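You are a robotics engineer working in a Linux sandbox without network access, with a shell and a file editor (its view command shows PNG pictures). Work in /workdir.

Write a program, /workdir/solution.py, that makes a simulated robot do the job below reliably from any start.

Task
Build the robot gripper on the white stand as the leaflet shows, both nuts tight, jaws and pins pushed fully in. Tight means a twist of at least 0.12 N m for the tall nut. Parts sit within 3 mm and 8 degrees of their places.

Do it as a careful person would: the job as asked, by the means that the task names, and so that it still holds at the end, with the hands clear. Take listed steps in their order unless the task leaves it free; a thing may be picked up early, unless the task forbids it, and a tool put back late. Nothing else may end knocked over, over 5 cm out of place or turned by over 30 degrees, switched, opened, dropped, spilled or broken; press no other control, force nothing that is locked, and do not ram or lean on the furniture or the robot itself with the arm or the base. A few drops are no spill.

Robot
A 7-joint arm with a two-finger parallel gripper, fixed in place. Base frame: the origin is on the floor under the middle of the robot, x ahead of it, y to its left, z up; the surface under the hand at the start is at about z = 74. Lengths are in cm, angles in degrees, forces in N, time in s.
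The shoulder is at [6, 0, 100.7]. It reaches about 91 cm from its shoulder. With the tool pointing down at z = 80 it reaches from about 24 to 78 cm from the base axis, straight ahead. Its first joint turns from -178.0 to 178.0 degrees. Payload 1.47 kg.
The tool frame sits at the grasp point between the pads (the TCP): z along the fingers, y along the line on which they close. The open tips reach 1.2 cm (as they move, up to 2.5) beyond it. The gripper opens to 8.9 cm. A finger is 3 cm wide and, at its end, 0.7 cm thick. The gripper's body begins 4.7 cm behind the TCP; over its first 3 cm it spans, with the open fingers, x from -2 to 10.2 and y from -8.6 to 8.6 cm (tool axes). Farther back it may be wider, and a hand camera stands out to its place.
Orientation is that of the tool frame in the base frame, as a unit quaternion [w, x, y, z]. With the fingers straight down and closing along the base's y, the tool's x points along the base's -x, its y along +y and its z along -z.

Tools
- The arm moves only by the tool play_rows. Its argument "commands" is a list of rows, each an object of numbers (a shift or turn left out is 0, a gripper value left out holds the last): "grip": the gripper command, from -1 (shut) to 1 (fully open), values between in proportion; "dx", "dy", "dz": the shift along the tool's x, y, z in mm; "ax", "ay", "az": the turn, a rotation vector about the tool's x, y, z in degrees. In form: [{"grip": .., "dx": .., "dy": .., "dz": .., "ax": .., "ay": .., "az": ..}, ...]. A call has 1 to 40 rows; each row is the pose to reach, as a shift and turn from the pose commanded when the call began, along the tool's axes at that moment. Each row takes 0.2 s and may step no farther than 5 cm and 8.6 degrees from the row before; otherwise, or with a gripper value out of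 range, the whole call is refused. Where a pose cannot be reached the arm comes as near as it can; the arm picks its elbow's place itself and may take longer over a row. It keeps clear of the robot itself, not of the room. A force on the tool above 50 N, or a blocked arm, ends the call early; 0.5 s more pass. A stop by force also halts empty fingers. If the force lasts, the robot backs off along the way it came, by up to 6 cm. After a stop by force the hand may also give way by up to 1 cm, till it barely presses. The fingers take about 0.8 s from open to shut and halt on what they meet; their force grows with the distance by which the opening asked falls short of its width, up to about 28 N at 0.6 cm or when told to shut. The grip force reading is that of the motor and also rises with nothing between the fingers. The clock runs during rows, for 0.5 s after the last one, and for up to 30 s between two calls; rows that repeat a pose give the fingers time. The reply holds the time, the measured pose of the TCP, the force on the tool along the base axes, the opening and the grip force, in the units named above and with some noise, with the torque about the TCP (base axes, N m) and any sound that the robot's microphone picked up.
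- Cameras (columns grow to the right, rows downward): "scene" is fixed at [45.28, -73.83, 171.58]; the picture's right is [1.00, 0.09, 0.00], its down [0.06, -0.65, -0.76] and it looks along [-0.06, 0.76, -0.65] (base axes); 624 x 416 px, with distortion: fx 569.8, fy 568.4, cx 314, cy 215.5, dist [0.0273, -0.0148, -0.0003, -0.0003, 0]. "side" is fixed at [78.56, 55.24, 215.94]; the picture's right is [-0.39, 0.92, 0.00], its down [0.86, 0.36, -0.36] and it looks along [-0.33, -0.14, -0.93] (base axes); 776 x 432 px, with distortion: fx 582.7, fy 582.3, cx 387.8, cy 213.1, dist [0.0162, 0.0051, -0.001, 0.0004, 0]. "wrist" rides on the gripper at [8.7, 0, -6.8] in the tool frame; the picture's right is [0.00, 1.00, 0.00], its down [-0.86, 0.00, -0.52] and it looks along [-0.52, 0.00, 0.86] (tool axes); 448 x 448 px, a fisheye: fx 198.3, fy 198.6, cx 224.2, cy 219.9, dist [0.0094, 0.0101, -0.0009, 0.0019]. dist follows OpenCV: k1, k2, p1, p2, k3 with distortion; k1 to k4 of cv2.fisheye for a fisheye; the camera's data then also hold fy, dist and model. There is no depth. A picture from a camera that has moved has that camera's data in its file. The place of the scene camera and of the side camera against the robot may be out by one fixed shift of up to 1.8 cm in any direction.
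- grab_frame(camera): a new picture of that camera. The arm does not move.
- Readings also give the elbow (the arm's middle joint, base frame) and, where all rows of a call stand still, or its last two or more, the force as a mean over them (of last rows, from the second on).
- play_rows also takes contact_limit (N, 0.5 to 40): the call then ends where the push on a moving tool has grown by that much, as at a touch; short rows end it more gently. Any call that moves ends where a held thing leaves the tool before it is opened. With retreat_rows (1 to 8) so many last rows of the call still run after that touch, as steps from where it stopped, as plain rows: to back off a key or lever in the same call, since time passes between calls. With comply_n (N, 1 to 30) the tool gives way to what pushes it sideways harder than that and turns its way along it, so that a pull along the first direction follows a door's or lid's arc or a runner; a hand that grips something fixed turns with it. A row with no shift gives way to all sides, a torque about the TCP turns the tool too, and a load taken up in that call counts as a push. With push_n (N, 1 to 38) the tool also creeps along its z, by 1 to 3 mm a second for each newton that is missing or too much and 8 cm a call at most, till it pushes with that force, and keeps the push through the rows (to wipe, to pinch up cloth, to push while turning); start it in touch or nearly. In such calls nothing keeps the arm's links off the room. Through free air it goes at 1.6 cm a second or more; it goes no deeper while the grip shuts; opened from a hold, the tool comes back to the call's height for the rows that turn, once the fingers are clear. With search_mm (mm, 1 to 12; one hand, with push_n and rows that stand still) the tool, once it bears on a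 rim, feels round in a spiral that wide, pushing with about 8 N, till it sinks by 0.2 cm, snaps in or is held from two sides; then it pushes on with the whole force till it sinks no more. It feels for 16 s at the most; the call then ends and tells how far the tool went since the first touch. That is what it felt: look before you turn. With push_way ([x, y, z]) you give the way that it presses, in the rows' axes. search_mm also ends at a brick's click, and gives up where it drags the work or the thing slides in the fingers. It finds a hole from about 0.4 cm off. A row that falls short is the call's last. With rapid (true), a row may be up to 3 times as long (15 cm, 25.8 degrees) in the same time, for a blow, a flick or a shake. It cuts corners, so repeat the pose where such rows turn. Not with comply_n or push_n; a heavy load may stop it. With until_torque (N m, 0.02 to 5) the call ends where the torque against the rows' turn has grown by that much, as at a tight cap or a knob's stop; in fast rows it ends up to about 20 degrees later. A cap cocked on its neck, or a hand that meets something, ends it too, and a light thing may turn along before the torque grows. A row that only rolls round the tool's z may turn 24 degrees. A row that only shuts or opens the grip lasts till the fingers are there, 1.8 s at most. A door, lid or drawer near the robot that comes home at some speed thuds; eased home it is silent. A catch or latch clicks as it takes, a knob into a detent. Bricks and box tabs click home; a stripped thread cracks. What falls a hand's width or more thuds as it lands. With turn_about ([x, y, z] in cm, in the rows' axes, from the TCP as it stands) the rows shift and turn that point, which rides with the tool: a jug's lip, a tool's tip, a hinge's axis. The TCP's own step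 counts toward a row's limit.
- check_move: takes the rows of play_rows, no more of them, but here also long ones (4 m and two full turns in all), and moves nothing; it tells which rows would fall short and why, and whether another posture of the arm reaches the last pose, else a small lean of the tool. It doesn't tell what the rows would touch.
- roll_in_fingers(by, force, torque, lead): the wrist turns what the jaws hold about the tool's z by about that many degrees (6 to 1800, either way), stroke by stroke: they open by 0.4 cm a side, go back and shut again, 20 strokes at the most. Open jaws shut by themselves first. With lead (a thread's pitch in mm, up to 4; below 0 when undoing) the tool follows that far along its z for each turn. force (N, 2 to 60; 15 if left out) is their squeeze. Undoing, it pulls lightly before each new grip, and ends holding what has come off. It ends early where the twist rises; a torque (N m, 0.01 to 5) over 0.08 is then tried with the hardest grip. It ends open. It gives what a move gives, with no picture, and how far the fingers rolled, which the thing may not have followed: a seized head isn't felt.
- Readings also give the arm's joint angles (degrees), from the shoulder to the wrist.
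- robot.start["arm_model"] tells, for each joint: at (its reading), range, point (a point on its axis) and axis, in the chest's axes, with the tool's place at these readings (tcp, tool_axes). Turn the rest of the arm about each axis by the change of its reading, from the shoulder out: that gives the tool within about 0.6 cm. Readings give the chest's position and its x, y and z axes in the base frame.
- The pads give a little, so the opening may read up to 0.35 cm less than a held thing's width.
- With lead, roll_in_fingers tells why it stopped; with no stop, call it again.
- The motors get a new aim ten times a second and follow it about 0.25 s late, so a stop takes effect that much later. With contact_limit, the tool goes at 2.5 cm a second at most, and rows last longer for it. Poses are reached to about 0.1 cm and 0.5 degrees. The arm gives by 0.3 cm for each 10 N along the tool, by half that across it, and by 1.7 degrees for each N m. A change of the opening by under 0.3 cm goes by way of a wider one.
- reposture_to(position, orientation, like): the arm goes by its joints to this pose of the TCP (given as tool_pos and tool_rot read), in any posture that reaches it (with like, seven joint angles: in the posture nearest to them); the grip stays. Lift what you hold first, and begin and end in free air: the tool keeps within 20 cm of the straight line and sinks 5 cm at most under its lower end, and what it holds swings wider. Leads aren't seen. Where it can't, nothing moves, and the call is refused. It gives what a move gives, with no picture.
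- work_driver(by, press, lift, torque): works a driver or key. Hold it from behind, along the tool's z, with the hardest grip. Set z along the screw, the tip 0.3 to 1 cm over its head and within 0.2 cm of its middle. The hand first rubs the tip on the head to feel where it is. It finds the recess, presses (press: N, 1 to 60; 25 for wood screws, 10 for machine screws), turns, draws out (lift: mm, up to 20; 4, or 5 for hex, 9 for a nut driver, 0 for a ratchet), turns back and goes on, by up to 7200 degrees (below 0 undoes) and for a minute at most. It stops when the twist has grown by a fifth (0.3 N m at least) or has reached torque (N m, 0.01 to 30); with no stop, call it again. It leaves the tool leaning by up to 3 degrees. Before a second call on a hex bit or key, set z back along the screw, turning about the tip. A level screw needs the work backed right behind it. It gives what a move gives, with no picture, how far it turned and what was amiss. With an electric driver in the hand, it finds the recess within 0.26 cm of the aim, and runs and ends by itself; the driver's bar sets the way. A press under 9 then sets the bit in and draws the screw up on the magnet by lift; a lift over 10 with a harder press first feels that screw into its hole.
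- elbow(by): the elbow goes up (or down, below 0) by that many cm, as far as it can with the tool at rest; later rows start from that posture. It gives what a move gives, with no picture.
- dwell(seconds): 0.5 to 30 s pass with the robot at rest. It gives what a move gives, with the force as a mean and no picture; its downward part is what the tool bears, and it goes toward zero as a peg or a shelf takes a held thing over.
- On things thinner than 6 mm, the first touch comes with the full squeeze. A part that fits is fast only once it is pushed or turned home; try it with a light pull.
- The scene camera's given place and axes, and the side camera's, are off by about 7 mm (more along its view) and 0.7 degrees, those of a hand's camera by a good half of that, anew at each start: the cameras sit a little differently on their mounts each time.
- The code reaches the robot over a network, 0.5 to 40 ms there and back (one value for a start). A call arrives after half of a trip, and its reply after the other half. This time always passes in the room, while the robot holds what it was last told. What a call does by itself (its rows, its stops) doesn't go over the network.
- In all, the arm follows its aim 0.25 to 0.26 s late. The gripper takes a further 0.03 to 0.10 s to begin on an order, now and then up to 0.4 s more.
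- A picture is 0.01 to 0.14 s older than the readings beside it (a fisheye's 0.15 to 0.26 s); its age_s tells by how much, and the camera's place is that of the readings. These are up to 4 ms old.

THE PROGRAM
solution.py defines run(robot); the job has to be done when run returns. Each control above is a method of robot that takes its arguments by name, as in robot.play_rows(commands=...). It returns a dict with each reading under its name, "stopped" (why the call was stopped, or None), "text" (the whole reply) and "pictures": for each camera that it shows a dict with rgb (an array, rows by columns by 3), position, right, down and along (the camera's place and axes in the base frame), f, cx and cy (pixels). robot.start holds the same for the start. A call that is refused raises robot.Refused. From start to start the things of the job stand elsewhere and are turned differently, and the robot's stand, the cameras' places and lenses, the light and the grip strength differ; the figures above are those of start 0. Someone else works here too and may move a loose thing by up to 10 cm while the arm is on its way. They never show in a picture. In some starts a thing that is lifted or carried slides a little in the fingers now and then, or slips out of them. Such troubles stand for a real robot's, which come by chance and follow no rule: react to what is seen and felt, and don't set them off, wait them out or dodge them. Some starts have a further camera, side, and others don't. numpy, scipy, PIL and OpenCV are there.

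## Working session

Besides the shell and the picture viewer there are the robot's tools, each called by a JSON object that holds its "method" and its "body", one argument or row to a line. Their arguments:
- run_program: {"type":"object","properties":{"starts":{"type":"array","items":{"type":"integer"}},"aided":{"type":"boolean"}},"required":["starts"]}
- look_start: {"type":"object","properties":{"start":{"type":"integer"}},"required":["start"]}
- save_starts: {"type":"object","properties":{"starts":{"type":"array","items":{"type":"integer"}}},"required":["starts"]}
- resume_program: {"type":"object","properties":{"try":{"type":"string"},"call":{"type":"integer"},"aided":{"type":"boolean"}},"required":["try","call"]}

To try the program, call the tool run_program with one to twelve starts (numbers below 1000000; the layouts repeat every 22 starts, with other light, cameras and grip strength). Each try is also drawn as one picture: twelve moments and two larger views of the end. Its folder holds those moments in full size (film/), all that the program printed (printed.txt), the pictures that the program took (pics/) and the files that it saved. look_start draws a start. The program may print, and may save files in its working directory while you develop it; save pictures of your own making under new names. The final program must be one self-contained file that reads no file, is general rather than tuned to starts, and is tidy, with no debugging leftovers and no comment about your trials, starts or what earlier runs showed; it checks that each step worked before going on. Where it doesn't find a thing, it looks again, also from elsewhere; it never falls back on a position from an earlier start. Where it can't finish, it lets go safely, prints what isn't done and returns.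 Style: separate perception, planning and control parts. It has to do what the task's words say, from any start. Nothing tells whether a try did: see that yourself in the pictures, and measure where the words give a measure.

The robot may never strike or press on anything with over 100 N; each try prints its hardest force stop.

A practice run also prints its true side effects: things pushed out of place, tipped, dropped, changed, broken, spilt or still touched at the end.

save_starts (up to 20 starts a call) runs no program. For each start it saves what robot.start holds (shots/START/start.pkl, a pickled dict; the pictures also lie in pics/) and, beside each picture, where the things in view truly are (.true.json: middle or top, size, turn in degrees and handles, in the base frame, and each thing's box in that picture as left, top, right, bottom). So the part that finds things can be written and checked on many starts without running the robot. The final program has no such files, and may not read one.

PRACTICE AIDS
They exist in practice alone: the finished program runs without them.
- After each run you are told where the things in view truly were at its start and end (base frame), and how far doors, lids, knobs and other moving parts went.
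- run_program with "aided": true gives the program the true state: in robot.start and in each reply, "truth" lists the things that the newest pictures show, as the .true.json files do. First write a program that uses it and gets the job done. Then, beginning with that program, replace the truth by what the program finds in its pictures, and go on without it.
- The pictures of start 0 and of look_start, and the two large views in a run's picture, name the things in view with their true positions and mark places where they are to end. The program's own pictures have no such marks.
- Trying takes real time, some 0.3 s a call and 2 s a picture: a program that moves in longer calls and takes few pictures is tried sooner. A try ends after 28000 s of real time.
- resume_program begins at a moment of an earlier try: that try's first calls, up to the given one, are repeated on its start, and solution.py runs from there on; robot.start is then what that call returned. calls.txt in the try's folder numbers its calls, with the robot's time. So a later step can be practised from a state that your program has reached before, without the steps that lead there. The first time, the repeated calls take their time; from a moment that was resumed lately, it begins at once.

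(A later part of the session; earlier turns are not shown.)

```bash
cd /workdir; ls; wc -l src/*.py dev/*.py; ls data
```

```text
build.sh
data
dev
pics
runs
shots
solution.py
src
start0
   112 src/00_head.py
   194 src/10_solids.py
   109 src/11_shapes.py
    86 src/12_kinds.py
   270 src/20_views.py
   272 src/21_locate.py
    64 src/22_bench.py
    27 dev/ba.py
   114 dev/base.py
    12 dev/ds.py
  1119 dev/lib.py
    30 dev/m1.py
    20 dev/m2.py
    63 dev/m3.py
    23 dev/m4.py
    41 dev/m5.py
    19 dev/t1.py
     8 dev/truth.py
    32 dev/viz.py
  2615 total
cal.pkl
col.pkl
leaf.pkl
mount.pkl
parts.pkl
scene0.pkl
scene10.pkl
scene13.pkl
scene14.pkl
scene15.pkl
scene17.pkl
scene2.pkl
scene20.pkl
scene3.pkl
scene7.pkl
scene8.pkl
scene9.pkl
set0.pkl
set10.pkl
set13.pkl
set14.pkl
set15.pkl
set17.pkl
set2.pkl
set20.pkl
set3.pkl
set7.pkl
set8.pkl
set9.pkl
side11.pkl
side6.pkl
```

```bash
cd /workdir; cat build.sh; cat src/00_head.py src/10_solids.py src/11_shapes.py src/12_kinds.py
```

```text
#!/bin/bash
# concatenates src/*.py into dev/lib.py (and solution.py when called with "final")
cd /workdir; python3 - "$1" <<'P'
import glob,sys
s='\n\n\n'.join(open(f).read().strip('\n') for f in sorted(glob.glob('src/*.py')))+'\n'
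open('dev/lib.py','w').write(s)
if sys.argv[1]=='final': open('solution.py','w').write(s)
P
"""Builds the robot gripper on the white stand, in the order that the leaflet shows.

The file has five sections: geometry, solid models, perception, planning and control.
Lengths are in cm, angles in degrees and forces in N. A pose is a 4 x 4 matrix.
"""
from dataclasses import dataclass, field
from functools import cache, cached_property
from itertools import product

import cv2
import numpy as np
from scipy.spatial.transform import Rotation

cv2.setNumThreads(1)


# ======================================================================================
# Geometry
# ======================================================================================

X, Y, Z = np.eye(3)


def unit(v):
    v = np.asarray(v)
    return v / (np.linalg.norm(v, axis=-1, keepdims=True) + 1e-9)


def dot(a, b):
    return np.einsum("...i,...i->...", a, b)


def shift(*offset):
    """The pose, or poses, of a pure shift, given as x, y, z or as an array."""
    offset = np.asarray(offset[0] if len(offset) == 1 else offset, float)
    poses = np.tile(np.eye(4), offset.shape[:-1] + (1, 1))
    poses[..., :3, 3] = offset
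    return poses


def turn(vector):
    """The pose, or poses, of a pure turn by a rotation vector."""
    vector = np.asarray(vector, float)
    poses = shift(0 * vector)
    poses[..., :3, :3] = Rotation.from_rotvec(vector, degrees=True).as_matrix()
    return poses


def frame(y, z, origin):
    """The pose with these y and z axes."""
    pose = shift(origin)
    pose[:3, :3] = np.column_stack([np.cross(y, z), y, z])
    return pose


def inverse(pose):
    return np.linalg.inv(pose)


def rotate(pose, vectors):
    return vectors @ np.swapaxes(pose[..., :3, :3], -1, -2)


def apply(pose, points):
    origin = pose[..., :3, 3]
    return rotate(pose, np.asarray(points)) + (origin if pose.ndim == 2 else origin[:, None])


def turn_about(point, vector):
    return shift(point) @ turn(vector) @ shift(-np.asarray(point))


def rotation_vector(pose):
    return Rotation.from_matrix(pose[..., :3, :3]).as_rotvec(degrees=True)


def angle_between(a, b):
    return np.degrees(np.arccos(np.clip(dot(unit(a), unit(b)), -1, 1)))


def swing(a, b):
    """The rotation vector of the shortest turn from direction a to direction b."""
    axis = np.cross(a, b)
    if np.linalg.norm(axis) < 1e-6:
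        axis = np.cross(a, X if abs(a[0]) < 0.9 else Y)
    return unit(axis) * angle_between(a, b)


def separation(a, b):
    """The distance and the angle between two poses."""
    return (np.linalg.norm(a[..., :3, 3] - b[..., :3, 3], axis=-1),
            np.linalg.norm(rotation_vector(inverse(a) @ b), axis=-1))


def line(a, b, step, angle):
    """Poses on the straight way from a (left out) to b, at most a step and an angle apart."""
    distance, turned = separation(a, b)
    count = max(1, int(np.ceil(max(distance / step, turned / angle))))
    share = np.arange(1, count + 1)[:, None] / count
    return (shift(share * (b[:3, 3] - a[:3, 3])) @ a
            @ turn(share * rotation_vector(inverse(a) @ b)))


def lattice(*axes):
    return np.stack(np.meshgrid(*axes, indexing="ij"), -1)


def sphere_points(count):
    z = 1 - (2 * np.arange(count) + 1) / count
    around = np.arange(count) * np.pi * (3 - np.sqrt(5))
    radius = np.sqrt(1 - z * z)
    return np.column_stack([radius * np.cos(around), radius * np.sin(around), z])
# ======================================================================================
# Solid models
# ======================================================================================

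TABLE, MAT, METAL, BLACK, SLATE, BLUE, ORANGE, YELLOW, BRASS, RED, PAPER = range(11)
HOLE = None
ALONG_X = frame(Z, X, (0, 0, 0))
ALONG_Y = frame(X, Y, (0, 0, 0))
VIEW_DIRECTIONS = sphere_points(400)


class Block:
    """A prism of some material, or a hole, whose section is a rounded rectangle.

    Its profile lists heights, or pairs of a height and how much the section has grown there.
    """

    def __init__(self, material, size, profile, radius=0.0, at=(0, 0, 0), axes=np.eye(4)):
        self.material, self.radius = material, radius
        self.core = np.array(size) / 2 - radius
        self.heights, self.growth = np.array(
            [level if isinstance(level, tuple) else (level, 0) for level in profile], float).T
        self.pose = shift(at) @ axes
        self.to_local = inverse(self.pose).astype(np.float32)

    def distance(self, points):
        x, y, z = np.moveaxis(apply(self.to_local, points), -1, 0)
        x, y = np.abs(x) - self.core[0], np.abs(y) - self.core[1]
        side = self._corner(x, y) - self.radius - np.interp(z, self.heights, self.growth)
        ends = np.maximum(self.heights[0] - z, z - self.heights[-1])
        return self._corner(side, ends - (0.004 if self.material is HOLE else 0))

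    @staticmethod
    def _corner(a, b):
        return np.hypot(np.maximum(a, 0), np.maximum(b, 0)) + np.minimum(np.maximum(a, b), 0)

    def ring(self, height, spacing):
        """Points and tangents round the section at a height, in the block's own axes."""
        radius = self.radius + np.interp(height, self.heights, self.growth)
        core = self.core + (radius if self.radius == 0 else min(radius, 0))
        radius = max(radius, 0) if self.radius else 0
        angles = np.radians(90 * np.arange(4)[:, None] + np.linspace(0, 90, 25))
        corners = np.array([[1, 1], [-1, 1], [-1, -1], [1, -1]]) * core
        loop = corners[:, None] + radius * np.stack([np.cos(angles), np.sin(angles)], -1)
        loop = np.vstack([loop.reshape(-1, 2), loop[0, 0]])
        run = np.r_[0, np.cumsum(np.linalg.norm(np.diff(loop, axis=0), axis=1))]
        count = max(4, 2 * round(run[-1] / spacing / 2))
        stops = (np.arange(count) + 0.5) * run[-1] / count
        here, ahead = (np.column_stack([np.interp(s, run, loop[:, 0]),
                                        np.interp(s, run, loop[:, 1]), np.full(count, height)])
                       for s in (stops, stops + 1e-3))
        return here, unit(ahead - here)

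    def levels(self, spacing):
        count = max(1, round(np.ptp(self.heights) / spacing))
        return self.heights[0] + (np.arange(count) + 0.5) * np.ptp(self.heights) / count

    def edges(self, spacing):
        """Rows of point, tangent and radius. With a radius, the row is the axis of a round
        side, whose outline depends on where it is seen from."""
        rows = [[*point, *tangent, 0] for height in self.heights
                for point, tangent in zip(*self.ring(height, spacing))]
        corners = np.unique(np.array(list(product((-1, 1), repeat=2))) * self.core + 0.0, axis=0)
        for height, corner in product(self.levels(spacing), corners):
            grown = np.interp(height, self.heights, self.growth)
            if self.radius:
                rows += [[*corner, height, *Z, side * (self.radius + grown)] for side in (-1, 1)]
            else:
                rows.append([*(corner + np.sign(corner) * grown), height, *Z, 0])
        rows = np.array(rows)
        return np.column_stack([apply(self.pose, rows[:, :3]), rotate(self.pose, rows[:, 3:6]),
                                rows[:, 6]])

    def skin(self, spacing):
        """Points spread evenly over the surface."""
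        sides = [self.ring(height, spacing)[0] for height in self.levels(spacing)]
        counts = np.maximum(1, np.round(2 * (self.core + self.radius) / spacing))
        across = [(np.arange(count) - (count - 1) / 2) * spacing for count in counts]
        ends = lattice(*across, self.heights[[0, -1]]).reshape(-1, 3)
        points = apply(self.pose, np.vstack(sides + [ends]))
        return points[self.distance(points) < 0.01]


def rod(material, diameter, profile, **placement):
    return Block(material, (diameter, diameter), profile, diameter / 2, **placement)


class Solid:
    """Blocks joined together, less the holes among them."""

    def __init__(self, *blocks):
        self.blocks = blocks
        self.filled = [block for block in blocks if block.material is not HOLE]
        self.rings = [(block.material, [apply(block.pose, block.ring(height, 0.1)[0])
                                        for height in block.heights]) for block in self.filled]
        rims = np.vstack([ring for _, rings in self.rings for ring in rings])
        self.low, self.high = rims.min(0), rims.max(0)
        self.middle = (self.low + self.high) / 2
        self.reach = np.linalg.norm(rims - self.middle, axis=1).max()
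        self.spacing = 0.08 + 0.025 * self.reach
        self.voxel = 0.025 + 0.009 * self.reach

    def distance(self, points):
        """The signed distance from the surface; it is negative inside."""
        result = np.inf
        for block in self.filled:
            result = np.minimum(result, block.distance(points))
        for block in self.blocks:
            if block.material is HOLE:
                result = np.maximum(result, -block.distance(points))
        return result

    @cached_property
    def _interior(self):
        axes = [np.arange(low - self.voxel, high + 2 * self.voxel, self.voxel, dtype=np.float32)
                for low, high in zip(self.low, self.high)]
        return np.concatenate([self.distance(lattice(xs, *axes[1:])) < -0.6 * self.voxel
                               for xs in np.array_split(axes[0], 16)])

    def hides(self, points, directions):
        """Whether the solid lies in the way of rays that leave these points."""
        steps = 1.5 * self.voxel + 2 * self.reach * np.linspace(0, 1, 36) ** 1.7
        hidden = np.zeros(points.shape[:-1], bool)
        start = (points - self.low) / self.voxel + 1.5
        for step in steps / self.voxel:
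            cells = np.moveaxis((start + step * directions).astype(np.int32), -1, 0)
            hidden |= self._interior.take(np.ravel_multi_index(cells, self._interior.shape, "clip"))
        return hidden

    @cached_property
    def edges(self):
        """Rows of point, tangent, radius and how plainly the edge shows, in shuffled order."""
        rows = np.vstack([block.edges(self.spacing) for block in self.blocks])
        points, tangents = rows[:, :3], rows[:, 3:6]
        u = unit(np.cross(tangents, (0.31, 0.53, 0.79)))
        v = np.cross(tangents, u)
        filled = np.mean([self.distance(points + 0.03 * (np.cos(a) * u + np.sin(a) * v)) < 0
                          for a in np.radians(np.arange(0, 360, 10))], axis=0)
        plain = np.select([rows[:, 6] != 0, filled < 0.08, filled < 0.33, filled < 0.44,
                           filled < 0.58, filled < 0.9], [1, 0, 1, 0.6, 0, 0.4], 0)
        return np.random.default_rng(0).permutation(np.column_stack([rows, plain])[plain > 0])

    @cached_property
    def skin(self):
        """Rows of surface point, outward normal and material, in shuffled order."""
        points = np.vstack([block.skin(1.5 * self.spacing) for block in self.blocks])
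        normals = unit(np.column_stack([self.distance(points + 0.02 * axis)
                                        - self.distance(points - 0.02 * axis) for axis in (X, Y, Z)]))
        outer = ((self.distance(points + 0.04 * normals) > 0.015)
                 & (self.distance(points - 0.04 * normals) < -0.015))
        nearest = np.argmin([block.distance(points) for block in self.filled], axis=0)
        materials = np.array([block.material for block in self.filled])[nearest]
        return np.random.default_rng(0).permutation(
            np.column_stack([points, normals, materials])[outer])

    @cached_property
    def points(self):
        """Points on the faces and on the sharp edges, in shuffled order."""
        points = np.vstack([self.skin[:, :3], self.edges[self.edges[:, 6] == 0, :3]])
        return np.random.default_rng(0).permutation(points)

    def outline(self, eyes, count=None):
        """Edge points as each eye sees them: points, tangents and the length each stands for."""
        rows = self.edges[:count]
        centres, tangents, radii = rows[:, :3], rows[:, 3:6], rows[:, 6:7]
        sight = eyes[:, None] - centres
        across = np.cross(tangents, unit(sight))
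        points = centres + radii * unit(across)
        seen = ~self.hides(points, unit(sight)) & (np.abs(self.distance(points)) < 0.02)
        length = rows[:, 7] * self.spacing * len(self.edges) / len(rows)
        return (points, np.broadcast_to(tangents, points.shape),
                seen * length * np.linalg.norm(across, axis=-1))

    def faces(self, eyes, count=None):
        """Surface points as each eye sees them: points, materials and the area each stands for."""
        rows = self.skin[:count]
        sight = unit(eyes[:, None] - rows[:, :3])
        points = np.broadcast_to(rows[:, :3], sight.shape)
        area = (1.5 * self.spacing) ** 2 * len(self.skin) / len(rows)
        areas = area * np.maximum(dot(sight, rows[:, 3:6]), 0) * ~self.hides(points, sight)
        return points, np.broadcast_to(rows[:, 6:7].astype(int), areas.shape + (1,)), areas

    @cached_property
    def sketches(self):
        """A short outline and a few surface points for each of the VIEW_DIRECTIONS."""
        def thinned(points, values, weights, count):
            kept = np.argsort(weights <= 0.25 * weights.max(1, keepdims=True), axis=1,
                              kind="stable")[:, :count]
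            index = np.arange(len(kept))[:, None], kept
            scale = weights.sum(1, keepdims=True) / (weights[index].sum(1, keepdims=True) + 1e-9)
            return points[index], values[index], weights[index] * scale

        eyes = self.middle + VIEW_DIRECTIONS * (16 + self.reach)
        return thinned(*self.outline(eyes, 300), 72), thinned(*self.faces(eyes, 220), 48)
# The stand's frame has its origin on top of the round platform, x to the right and y to the back
# (the yellow mark is in front). A part's frame is that of its place there, at its foot.
TABLE_Z = 74.0
TABLE_IN_STAND = -3.0
STUDS = ((0, -3.0, 0), (0, 3.0, 0))
BOSS = (3.6, -2.73, 0)

STAND = Solid(
    Block(METAL, (12.4, 11.2), [-3.0, -2.0]),
    rod(METAL, 9.3, [-2.2, -0.75, (-0.6, -0.15)]),
    rod(METAL, 8.9, [-1.0, 0]),
    *(rod(METAL, 0.57, [-0.2, 6.8, (6.95, -0.12)], at=at) for at in STUDS))
MATS = (Solid(Block(MAT, (28.9, 20.6), [-3.0, -2.2], at=(-25.05, 0.2, 0))),
        Solid(Block(MAT, (29.2, 25.1), [-3.0, -2.2], at=(25.17, -2.08, 0))))
BENCH = Solid(*MATS[0].blocks, *MATS[1].blocks, STAND.blocks[0])
FIXTURES = (
    Solid(*(Block(MAT, (0.6, 6.6), [-2.2, -1.3], at=(x, 4.0, 0)) for x in (-25.7, -23.3))),
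    Solid(Block(MAT, (2.0, 2.0), [-2.2, -0.9], at=(-28.0, -5.5, 0))),
    Solid(*(Block(MAT, (2.0, 0.6), [-2.2, -1.1], at=(x, -11.3, 0)) for x in (15.0, 21.0)),
          *(Block(MAT, (1.1, 0.6), [-2.2, -0.7], at=(x, -8.7, 0)) for x in (15.0, 21.0))),
    Solid(*(rod(MAT, 0.45, [-2.2, -1.4], at=(x, 5.5, 0)) for x in (29.0, 35.0))))
LEAFLET_LEAN = turn(-28.3 * X)
LEAFLET = Solid(
    Block(PAPER, (42.9, 0.4), [0, 31.4], axes=LEAFLET_LEAN),
    Block(PAPER, (42.9, 16.5), [0, 0.4], at=(0, 8.4, 0)))
ADAPTER = Solid(
    Block(BLACK, (5.6, 8.4), [0, 1.0], 1.3),
    rod(HOLE, 1.68, [0, 1.0]),
    *(rod(HOLE, 0.78, [0, 1.0], at=at) for at in STUDS))
GASKET = Solid(
    Block(BLUE, (4.8, 7.8), [0, 0.2], 0.6),
    rod(HOLE, 1.6, [0, 0.2]),
    *(rod(HOLE, 0.72, [0, 0.2], at=at) for at in STUDS))
HOUSING = Solid(
    Block(METAL, (4.8, 7.8), [0, 3.6], 0.6),
    rod(METAL, 1.85, [0.2, 2.15], at=BOSS),
    rod(HOLE, 1.12, [0.25, 2.15], at=BOSS),
    rod(HOLE, 3.42, [0.5, 3.6]),
    *(rod(HOLE, 0.82, [0, 3.6], at=at) for at in STUDS))
SENSOR = Solid(
    rod(METAL, 1.0, [(0, -0.12), 0.12, 2.1]),
    rod(YELLOW, 1.48, [1.9, 4.15, (4.3, -0.12)]))
SPRING = Solid(
    rod(BLACK, 3.0, [0, 1.55]),
    rod(HOLE, 2.56, [0, 1.55]))
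PISTON = Solid(
    rod(BRASS, 3.18, [(0, -0.15), 0.15, 0.9, (1.0, -0.07)]),
    rod(METAL, 1.18, [0.8, 3.25, (3.4, -0.15)]))
GUIDE = Solid(
    Block(SLATE, (11.2, 3.16), [0, 0.6]),
    Block(SLATE, (4.8, 7.8), [0, 0.6], 0.6),
    Block(SLATE, (8.6, 3.16), [0.2, 1.9]),
    Block(HOLE, (9.0, 1.56), [0.6, 1.9]),
    Block(HOLE, (9.0, 2.3), [0.6, 1.5]),
    rod(HOLE, 1.3, [0, 0.6]),
    *(rod(HOLE, 0.68, [0, 0.6], at=at) for at in STUDS))
NUT = Solid(
    rod(BRASS, 1.15, [0, 1.4]),
    rod(BRASS, 1.6, [1.2, 2.52, (2.6, -0.05)]),
    rod(HOLE, 0.62, [0, 2.6]))
JAW = Solid(
    Block(METAL, (3.4, 2.2), [0, 0.75]),
    Block(METAL, (3.4, 1.4), [0.5, 1.7]),
    Block(METAL, (3.4, 2.2), [1.35, 2.25]),
    Block(METAL, (1.2, 1.2), [2.1, 3.8, (4.0, -0.16)]),
    rod(HOLE, 0.6, [-0.6, 0.6], at=(0, 0, 3.1), axes=ALONG_Y))
FINGER = Solid(
    Block(BLACK, (2.2, 2.1), [0, 2.6]),
    Block(BLACK, (1.3, 2.1), [2.3, 4.6], at=(-0.45, 0, 0)),
    Block(BLACK, (0.7, 1.3), [4.4, 6.15, (6.3, -0.12)], at=(-0.45, 0, 0)),
    Block(HOLE, (1.3, 1.3), [(0, 0.15), 0.15, 1.85]),
    rod(HOLE, 0.7, [-1.05, 1.05], at=(0, 0, 0.85), axes=ALONG_Y))
PIN = Solid(
    rod(METAL, 0.45, [(0, -0.12), 0.15, 2.7]),
    rod(RED, 1.38, [2.5, 3.95, (4.1, -0.15)]))
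PAD = Solid(
    Block(ORANGE, (2.0, 2.2), [0, 2.0], at=(-0.2, 0, 0)),
    Block(HOLE, (0.76, 1.36), [(0, 0.15), 0.15, 2.0]),
    Block(HOLE, (0.5, 2.0), [(-1.2, 0.7), -0.78], at=(0, 0, 1.0), axes=ALONG_X))


OPEN_GAP = 8.9
CAMERA_IN_TOOL = shift(8.65, 0, -6.82) @ turn(-31.15 * Y) @ turn(90 * Z)


def tip_reach(gap):
    """How far the fingertips lie beyond the TCP; the fingers swing on links 5.5 cm long."""
    return np.sqrt(5.5 ** 2 - (gap / 2 - 0.9) ** 2) - 3.004


def hand_boxes(gap):
    """The robot's hand as boxes in the tool frame, each a low and a high corner. Only the half
    at positive y is given, and the first box is the finger's plate."""
    finger = [(1.6, 0.7, 0.0, 4.3), (1.3, 1.05, 0.5, 4.3), (1.1, 1.5, 1.0, 5.0),
              (1.0, 2.4, 3.8, 6.0), (1.0, 3.4, 5.2, 7.5), (0.7, 4.2, 7.0, 10.5)]
    tip = tip_reach(gap)
    boxes = [((-half, gap / 2, tip - end), (half, gap / 2 + thickness, tip - begin))
             for half, thickness, begin, end in finger]
    palm, body = ((-2.1, 0, -8), (2.1, 5.4, -4.7)), ((-5.9, 0, -15), (3.8, 5.4, -7.7))
    camera, stalk = ((7.3, 0, -10.4), (11.2, 1.7, -6)), ((3.8, 0, -13.5), (8, 0.7, -9))
    wrist = ((-4.5, 0, -30), (4.5, 4.5, -15))
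    return np.array(boxes + [palm, body, camera, stalk, wrist], np.float32)


def box_edges(box, spacing):
    """Points along the edges of a box."""
    return np.vstack([
        lattice(*(np.linspace(*box[:, i], 2 + (i == axis) * int(np.ptp(box[:, i]) / spacing))
                  for i in range(3))).reshape(-1, 3) for axis in range(3)])
ROUND = 0
SIDES = (X, -X, Y, -Y)


@dataclass(eq=False)
class Kind:
    """A kind of part."""
    name: str
    solid: Solid
    material: int      # the material that gives it away in a picture
    symmetry: int      # how many turns about its z look alike, or ROUND
    rests: tuple       # its directions that point up when it lies on a level surface, usual first
    count: int = 1

    @cached_property
    def mark(self):
        """The middle of its telling material."""
        skin = self.solid.skin
        return skin[skin[:, 6] == self.material, :3].mean(0)


KINDS = {kind.name: kind for kind in (
    Kind("gasket", GASKET, BLUE, 2, (Z,)),
    Kind("pad", PAD, ORANGE, 1, (Z, *SIDES, -Z), 2),
    Kind("pin", PIN, RED, ROUND, (X, -Z), 2),
    Kind("sensor", SENSOR, YELLOW, ROUND, (Z, X, -Z)),
    Kind("piston", PISTON, BRASS, ROUND, (Z, unit(X - 0.4 * Z))),
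    Kind("nut", NUT, BRASS, ROUND, (Z, X, -Z), 2),
    Kind("housing", HOUSING, METAL, 1, (Z, X, Y, -Y, -Z)),
    Kind("guide", GUIDE, SLATE, 2, (Z, -Z)),
    Kind("adapter", ADAPTER, BLACK, 2, (Z,)),
    Kind("finger", FINGER, BLACK, 1, (Z, *SIDES), 2),
    Kind("spring", SPRING, BLACK, ROUND, (Z, X)),
    Kind("jaw", JAW, METAL, 2, (Z, X, Y), 2))}


@dataclass(eq=False)
class Part:
    kind: Kind
    pose: np.ndarray = None      # None while it is held or has not been found
    fitted: bool = False

    @property
    def middle(self):
        return apply(self.pose, self.kind.solid.middle)


GROUND_CELL = 0.1
GROUND_CORNER = np.array([-44.0, -19.0])


@cache
def ground_map(shrink):
    """Heights of the table and what is fixed to it, in the stand's frame, with everything
    narrowed (or, below 0, widened) by so many cells."""
    heights = np.full((340, 880), TABLE_IN_STAND, np.float32)
    tops = [rings[-1] for solid in (*MATS, *FIXTURES, STAND) for _, rings in solid.rings]
    for top in tops:
        cells = np.round((top[:, :2] - GROUND_CORNER) / GROUND_CELL).astype(np.int32)
        cv2.fillPoly(heights, [cells], float(top[0, 2]))
    kernel = np.ones((2 * abs(shrink) + 1,) * 2, np.uint8)
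    return (cv2.erode if shrink > 0 else cv2.dilate)(heights, kernel)


@dataclass
class Scene:
    """What is known about the table: the poses of the stand, the leaflet and the parts."""
    stand: np.ndarray
    leaflet: np.ndarray = None
    parts: list = field(default_factory=lambda: [
        Part(kind) for kind in KINDS.values() for _ in range(kind.count)])

    def things(self, without=None):
        """Pairs of solid and pose, the flat and far ones first."""
        things = [(solid, self.stand) for solid in MATS]
        if self.leaflet is not None:
            things.append((LEAFLET, self.leaflet))
        things += [(solid, self.stand) for solid in (*FIXTURES, STAND)]
        return things + [(part.kind.solid, part.pose) for part in self.parts
                         if part.pose is not None and part is not without]

    def ground(self, points, shrink=0):
        """The height of the fixed surface under each point."""
        local = (points[..., :2] - self.stand[:2, 3]) @ self.stand[:2, :2]
        cells = (local - GROUND_CORNER) / GROUND_CELL
        return look_up(ground_map(shrink), cells, cv2.INTER_NEAREST) + self.stand[2, 3]
```

```bash
cd /workdir; cat src/20_views.py src/22_bench.py
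```

```text
# ======================================================================================
# Perception
# ======================================================================================

EDGE_CONTRAST = 4.0
EDGE_DIRECTIONS = 8
TONE_SCALE = 32

# Colours are logarithmic and relative to the mats' grey: lightness, warmth and greenness, with
# the bluish tint of shade taken out. A material is a mixture of (share, mean, spread).
COLOUR_AXES = (np.array([[1 / 3, 1, -0.5], [1 / 3, 0, 1], [1 / 3, -1, -0.5]])
               @ np.array([[1, -0.45, 0.16], [0, 1, 0], [0, 0, 1]]))
COLOUR_BINS = (np.arange(-2.4, 0.9, 0.12), np.arange(-1.4, 1.5, 0.025), np.arange(-0.45, 0.4, 0.0125))
MATERIAL_COLOURS = {
    TABLE: [(0.7, (-0.22, -0.02, 0.11), (0.16, 0.04, 0.02)),
            (0.3, (-0.5, -0.04, 0.14), (0.25, 0.05, 0.02))],
    MAT: [(0.85, (-0.02, 0.0, 0.0), (0.17, 0.035, 0.014)),
          (0.15, (-0.45, 0.05, 0.0), (0.25, 0.05, 0.02))],
    METAL: [(0.3, (-0.63, -0.06, 0.03), (0.3, 0.11, 0.05)),
            (0.45, (-0.16, -0.09, 0.0), (0.23, 0.06, 0.018)),
            (0.25, (0.3, -0.18, 0.02), (0.18, 0.06, 0.02))],
    BLACK: [(0.55, (-1.25, 0.0, 0.02), (0.45, 0.1, 0.06)),
            (0.45, (-0.9, -0.11, 0.0), (0.33, 0.065, 0.022))],
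    SLATE: [(0.47, (-1.0, -0.13, 0.01), (0.36, 0.1, 0.035)),
            (0.53, (-0.32, -0.13, 0.0), (0.29, 0.055, 0.017))],
    BLUE: [(0.4, (-0.4, -0.9, 0.07), (0.25, 0.22, 0.05)),
           (0.6, (-0.44, -1.24, 0.16), (0.25, 0.15, 0.04))],
    ORANGE: [(0.5, (-0.8, 1.25, -0.06), (0.35, 0.38, 0.05)),
             (0.5, (-0.2, 0.95, -0.04), (0.2, 0.26, 0.035))],
    YELLOW: [(0.45, (-0.5, 1.3, 0.32), (0.27, 0.2, 0.06)),
             (0.55, (-0.29, 0.8, 0.18), (0.27, 0.22, 0.05))],
    BRASS: [(0.78, (-0.4, 0.58, 0.08), (0.33, 0.17, 0.04)),
            (0.17, (0.16, 0.28, 0.09), (0.2, 0.16, 0.05)),
            (0.05, (0.4, -0.09, 0.04), (0.15, 0.08, 0.025))],
    RED: [(0.6, (-0.45, 0.75, -0.33), (0.28, 0.2, 0.1)),
          (0.4, (-0.66, 1.15, -0.45), (0.28, 0.18, 0.07))],
    PAPER: [(0.7, (0.2, -0.05, 0.02), (0.2, 0.06, 0.02)),
            (0.3, (-0.5, 0.1, 0.0), (0.6, 0.3, 0.05))]}


def look_up(image, pixels, interpolation=cv2.INTER_LINEAR):
    """The image's values at any array of pixels."""
    flat = pixels.reshape(-1, 2).astype(np.float32)
    padded = np.pad(flat, ((0, -len(flat) % 256), (0, 0))).reshape(-1, 256, 2)
    values = cv2.remap(image, padded, None, interpolation, borderMode=cv2.BORDER_REPLICATE)
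    values = values.reshape((-1,) + image.shape[2:])[:len(flat)]
    return values.reshape(pixels.shape[:-1] + image.shape[2:])


def colour_of(rgb):
    return np.log(rgb + np.float32(10)) @ COLOUR_AXES


@cache
def colour_density(material):
    """How likely a material is to show each colour of the COLOUR_BINS."""
    colours = lattice(*COLOUR_BINS).reshape(-1, 3)
    return sum(share / np.prod(spread) * (1 + (((colours - mean) / spread) ** 2).sum(1) / 9) ** -6
               for share, mean, spread in MATERIAL_COLOURS[material]).astype(np.float32)


@cache
def stray_density():
    """The same for whatever may show where something else is expected."""
    return (0.15 * (colour_density(TABLE) + colour_density(MAT)) + 0.05
            + 0.02 * sum(map(colour_density, MATERIAL_COLOURS)))


class View:
    """A picture, with the lens and the pose of the camera that took it."""

    def __init__(self, picture):
        self.rgb = np.ascontiguousarray(picture["rgb"], np.uint8)
        u, _, v = np.linalg.svd(np.column_stack([picture[k] for k in ("right", "down", "along")]))
        self.given_pose = shift(picture["position"])
        self.given_pose[:3, :3] = u @ v
        self.pose = self.given_pose
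        self.grey = np.array([5.0, -2.3, 0.87])
        self.focal = np.array([picture["f"], picture.get("fy", picture["f"])])
        self.centre = np.array([picture["cx"], picture["cy"]])
        self.distortion = np.array(picture.get("dist", np.zeros(5)))
        self.fisheye = picture.get("model") == "fisheye"
        self.usable = np.zeros(self.rgb.shape[:2], np.uint8)
        self.usable[2:-2, 2:-2] = 1
        if self.fisheye:
            size = np.array(self.usable.shape)
            offsets = lattice(*map(np.arange, size)) - size / 2
            self.usable[np.linalg.norm(offsets, axis=-1) > size.min() / 2 - 6] = 0

    @property
    def eye(self):
        return self.pose[:3, 3]

    def project(self, points):
        x, y, z = np.moveaxis((points - self.eye) @ self.pose[:3, :3], -1, 0)
        k = self.distortion
        if self.fisheye:
            r = np.hypot(x, y) + 1e-9
            t = np.arctan2(r, z)
            s = t * t
            scale = t * (1 + s * (k[0] + s * (k[1] + s * (k[2] + s * k[3])))) / r
            u, v = x * scale, y * scale
        else:
            x, y = (np.clip(w / np.maximum(z, 1e-3), -1.5, 1.5) for w in (x, y))
            s = x * x + y * y
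            scale = 1 + s * (k[0] + s * (k[1] + s * k[4]))
            u = x * scale + 2 * k[2] * x * y + k[3] * (s + 2 * x * x)
            v = y * scale + 2 * k[3] * x * y + k[2] * (s + 2 * y * y)
        return np.stack([u, v], -1) * self.focal + self.centre

    def shows(self, pixels):
        return look_up(self.usable, pixels, cv2.INTER_NEAREST)

    def paint(self, image, points, value, convex=True):
        """Fills the hull of these points, or the loop through them, in an image."""
        pixels = np.round(np.clip(self.project(points), -2000, 2000) * 8).astype(np.int32)
        cv2.fillPoly(image, [cv2.convexHull(pixels) if convex else pixels], value, shift=3)

    def mask_hand(self, gap, margin):
        """Marks what the hand hides in a picture of its own camera, and a margin of pixels."""
        tool = self.given_pose @ inverse(CAMERA_IN_TOOL)
        free = np.ones_like(self.usable)
        for box, side in product(hand_boxes(gap)[:7], (1, -1)):
            self.paint(free, apply(tool, box_edges(box, 1.5) * (1, side, 1)), 0)
        free[int(0.87 * len(free)):] = 0
        self.usable &= cv2.erode(free, np.ones((2 * margin + 1,) * 2, np.uint8))

    def expected_materials(self, things):
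        """The material that each pixel would show if only these things stood on the table."""
        image = np.full(self.usable.shape, TABLE, np.uint8)
        for solid, pose in things:
            for material, rings in solid.rings:
                if solid.reach > 12:
                    for ring in rings:
                        self.paint(image, apply(pose, ring), material, convex=False)
                if solid.reach <= 12 or material == PAPER:
                    self.paint(image, apply(pose, np.vstack(rings)), material)
        return image

    @cached_property
    def colour_bins(self):
        colours = colour_of(cv2.GaussianBlur(self.rgb.astype(np.float32), (0, 0), 0.6)) - self.grey
        cells = [np.round((colours[..., i] - bins[0]) / (bins[1] - bins[0])).astype(int)
                 for i, bins in enumerate(COLOUR_BINS)]
        return np.ravel_multi_index(cells, tuple(map(len, COLOUR_BINS)), "clip").astype(np.int32)

    def likeness(self, material, expected):
        """From -1 to 1, how much more each pixel looks like a material than like the expected."""
        other = stray_density()[self.colour_bins]
        for known in np.flatnonzero(np.bincount(expected.ravel())):
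            where = expected == known
            other[where] += colour_density(known)[self.colour_bins[where]] * (0.8 if known <= MAT else 2)
        own = colour_density(material)[self.colour_bins]
        return (own - other) / (own + other) * self.usable

    @cached_property
    def tones(self):
        """Brightness and two colour differences."""
        tones = cv2.cvtColor(self.rgb.astype(np.float32), cv2.COLOR_RGB2YCrCb)
        tones = cv2.GaussianBlur(tones * np.float32([1, 1.3, 1.3]), (0, 0), 0.5)
        return np.round(tones * TONE_SCALE).astype(np.int16)

    @cached_property
    def edge_distances(self):
        """For each edge direction, the distance to the nearest such edge in eighths of a pixel."""
        gx, gy = (cv2.Sobel(self.tones, cv2.CV_16S, *order, scale=1 / 8) for order in ((1, 0), (0, 1)))
        level = EDGE_CONTRAST * TONE_SCALE
        edges = cv2.Canny(gx, gy, 0.55 * level, level, L2gradient=True) > 0
        gx, gy = gx.astype(np.float32), gy.astype(np.float32)
        doubled = np.arctan2(2 * dot(gx, gy), dot(gx, gx) - dot(gy, gy)) + np.pi
        maps = []
        for index in range(EDGE_DIRECTIONS):
            alike = edges & (np.cos(doubled - 2 * np.pi * index / EDGE_DIRECTIONS) > 0.68)
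            distances = cv2.distanceTransform((~alike).astype(np.uint8), cv2.DIST_L2, 3)
            maps.append(np.where(self.usable, np.minimum(8 * distances, 254), 255).astype(np.uint8))
        return np.array(maps)

    def match_edges(self, points, tangents, span):
        """Seeks the picture's edges within a span of pixels across the given ones.

        Gives each edge's normal (in pixels per cm), the offset to the match (in pixels),
        how distinct the match is (0 to 1) and whether the picture shows the place.
        """
        normals = unit(np.cross(tangents, points - self.eye))
        pixels = self.project(points)
        across = (self.project(points + 0.02 * normals) - pixels) / 0.02
        scale = np.linalg.norm(across, axis=-1, keepdims=True) + 1e-9
        across = across / scale
        along = across[..., ::-1] * (0.8, -0.8)
        pitch = 0.5 if span <= 2.5 else 1.0
        taps = np.arange(-np.ceil(span / pitch) - 2, np.ceil(span / pitch) + 3) * pitch
        probes = (pixels[..., None, :] + taps[:, None] * across[..., None, :]).astype(np.float32)
        left, right = (look_up(self.tones, probes + side * along[..., None, :].astype(np.float32))
                       / np.float32(TONE_SCALE) for side in (-1, 1))
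        both, sideways = left + right, (left - right)[..., 1:-1, :] / 1.6
        slope = (both[..., 2:, :] - both[..., :-2, :]) / (4 * pitch)
        strength = np.sqrt(np.maximum(dot(slope, slope) - 1.5 * dot(sideways, sideways), 0))
        before, here, after = strength[..., :-2], strength[..., 1:-1], strength[..., 2:]
        distinct = here ** 2 / (here ** 2 + EDGE_CONTRAST ** 2) * (here >= before) * (here > after)
        merit = distinct * here ** 0.4 * np.exp(-(taps[2:-2] / span) ** 2 * 1.5, dtype=np.float32)
        best = merit.argmax(-1)[..., None]
        before, here, after, distinct = (np.take_along_axis(a, best, -1)[..., 0]
                                         for a in (before, here, after, distinct))
        vertex = np.clip(0.5 * (after - before) / (2 * here - before - after + 1e-6), -0.5, 0.5)
        shown = self.shows(pixels)
        return normals * scale, taps[2:-2][best[..., 0]] + pitch * vertex, distinct * shown, shown


def edge_equations(view, points, tangents, lengths, pivot, span):
    """Linear equations for the small shift and turn (radians, about a pivot) that bring these
    edges on to the picture's: rows, right sides and weights."""
    normals, offsets, distinct, _ = view.match_edges(points, tangents, span)
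    rows = np.concatenate([normals, np.cross(points - pivot, normals)], -1)
    return rows, offsets, lengths * distinct / (1 + (offsets / (0.35 * span)) ** 2)


def nudge(step, pivot):
    """The pose of a small shift and turn as edge_equations has them."""
    return shift(step[..., :3]) @ turn_about(pivot, np.degrees(step[..., 3:]))


def seen_outline(solid, pose, view):
    points, tangents, lengths = (a[0] for a in solid.outline(apply(inverse(pose), view.eye)[None]))
    seen = lengths > 0
    return points[seen], tangents[seen], lengths[seen]


def calibrate(things, views, spans):
    """Fits the poses of things, given as (solid, pose), together with the error of the camera's
    mount, which it applies to the views. Returns the poses and that error."""
    poses = [pose for _, pose in things]
    error = inverse(views[0].given_pose) @ views[0].pose
    size = 6 * len(things) + 6
    for span in spans:
        matrix, right = np.diag(np.tile([0.5, 0.5, 0.5, 20, 20, 20], size // 6)), np.zeros(size)
        for (index, (solid, _)), view in product(enumerate(things), views):
            pose = poses[index]
            points, tangents, lengths = seen_outline(solid, pose, view)
            points = apply(pose, points)
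            own, offsets, weights = edge_equations(view, points, rotate(pose, tangents), lengths,
                                                   pose[:3, 3], span)
            rows = np.zeros((len(own), size))
            rows[:, 6 * index:6 * index + 6] = own
            rows[:, -6:-3] = -own[:, :3] @ view.pose[:3, :3]
            rows[:, -3:] = -np.cross(points - view.eye, own[:, :3]) @ view.pose[:3, :3]
            matrix += (rows.T * weights) @ rows
            right += (rows.T * weights) @ offsets
        steps = np.linalg.solve(matrix, right).reshape(-1, 6)
        poses = [nudge(step, pose[:3, 3]) @ pose for step, pose in zip(steps, poses)]
        error = error @ nudge(steps[-1], np.zeros(3))
        for view in views:
            view.pose = view.given_pose @ error
    return poses, error


def refine(solid, pose, views, spans=(2.5, 2, 2, 1.5, 1.5), stiffness=3.0 * np.eye(6)):
    """The pose nearby at which the solid's edges agree best with the views. The stiffness holds
    back each step of the shift and the turn."""
    for index, span in enumerate(spans):
        if index % 3 == 0:
            outlines = [seen_outline(solid, pose, view) for view in views]
        pivot = apply(pose, solid.middle)
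        matrix, right = stiffness.copy(), np.zeros(6)
        for view, (points, tangents, lengths) in zip(views, outlines):
            rows, offsets, weights = edge_equations(view, apply(pose, points),
                                                    rotate(pose, tangents), lengths, pivot, span)
            matrix += (rows.T * weights) @ rows
            right += (rows.T * weights) @ offsets
        pose = nudge(np.linalg.solve(matrix, right), pivot) @ pose
    return pose
def find_stand_roughly(views):
    """The stand's pose, from the pattern that it makes with the grey mats on the green table.
    Returns it with the pattern's correlation."""
    cell = 0.8
    ground = lattice(np.arange(-110, 110, cell), np.arange(-110, 110, cell), [TABLE_Z + 0.8])[:, :, 0]
    grey = np.zeros(ground.shape[:2], np.float32)
    seen = np.zeros_like(grey)
    for view in views:
        pixels = view.project(ground)
        green = np.log(look_up(view.rgb, pixels) + 8.0) @ (-0.5, 1, -0.5)
        grey += view.shows(pixels) * np.clip((0.12 - green) / 0.06, -1, 1)
        seen += view.shows(pixels)
    grey /= np.maximum(seen, 1)
    window = lattice(*[np.arange(-60, 61) * cell] * 2, [TABLE_IN_STAND + 0.4])[:, :, 0]
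    best, best_pose = -np.inf, None
    for yaw in range(0, 360, 3):
        points = rotate(turn(-yaw * Z), window)
        inside = np.any([np.all((points > solid.low) & (points < solid.high), -1)
                         for solid in (STAND, *MATS)], axis=0)
        around = np.all(np.abs(points[..., :2] - (0, -1.5)) < (44, 16.5), -1)
        pattern = around * (inside - inside[around].mean())
        scores = cv2.filter2D(grey, -1, pattern / np.abs(pattern).sum(), borderType=cv2.BORDER_CONSTANT)
        scores[unit(ground[..., :2]) @ turn(yaw * Z)[:2, 1] < 0.2] = -1
        if scores.max() > best:
            x, y, _ = ground.reshape(-1, 3)[scores.argmax()]
            best, best_pose = scores.max(), shift(x, y, TABLE_Z - TABLE_IN_STAND) @ turn(yaw * Z)
    return best_pose, best


def levelled(pose):
    return turn_about(pose[:3, 3], swing(pose[:3, 2], Z)) @ pose


def mat_grey(views, stand):
    """The colour that the mats have in these views."""
    points = apply(stand, np.vstack([mat.skin[mat.skin[:, 5] > 0.9, :3] for mat in MATS]))
    colours = []
    for view in views:
        pixels = view.project(points)
        colours.append(look_up(view.rgb, pixels)[view.shows(pixels) > 0])
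    return np.median(colour_of(np.vstack(colours)), axis=0)


def find_leaflet(views, stand):
    """The leaflet's pose: where paper meets the green table in front of it and beside it."""
    half = LEAFLET.high[0]
    across = np.linspace(0.5 - half, half - 0.5, 15)
    sides = np.array([-1, 1])
    paper = rotate(LEAFLET_LEAN, np.vstack([
        lattice(across, [0], [0.7, 2.0]).reshape(-1, 3),
        lattice(sides * (half - 1), [0], np.arange(1, 9)).reshape(-1, 3)]))
    table = np.vstack([
        lattice(across, [-0.8, -2.0], [0]).reshape(-1, 3),
        rotate(LEAFLET_LEAN, lattice(sides * (half + 1), [0], np.arange(0, 4, 0.5)).reshape(-1, 3))])
    greens = [view.likeness(TABLE, np.full(view.usable.shape, PAPER)) for view in views]
    best = np.array([0.0, 22.0, 0.0])
    for spread, steps in (((24, 12, 27), (17, 17, 13)), ((4, 2, 5), (11, 9, 11))):
        trials = best + lattice(*(np.linspace(-s, s, n) for s, n in zip(spread, steps))).reshape(-1, 3)
        poses = (stand @ shift(trials * (1, 1, 0) + TABLE_IN_STAND * Z) @ turn(trials * Z))
        scores = sum(look_up(green, view.project(apply(poses, table))).sum(1)
                     - look_up(green, view.project(apply(poses, paper))).sum(1)
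                     for view, green in zip(views, greens))
        best, pose = trials[scores.argmax()], poses[scores.argmax()]
    return refine(LEAFLET, pose, views, (4, 3, 3, 2), LEVEL_ONLY)
```

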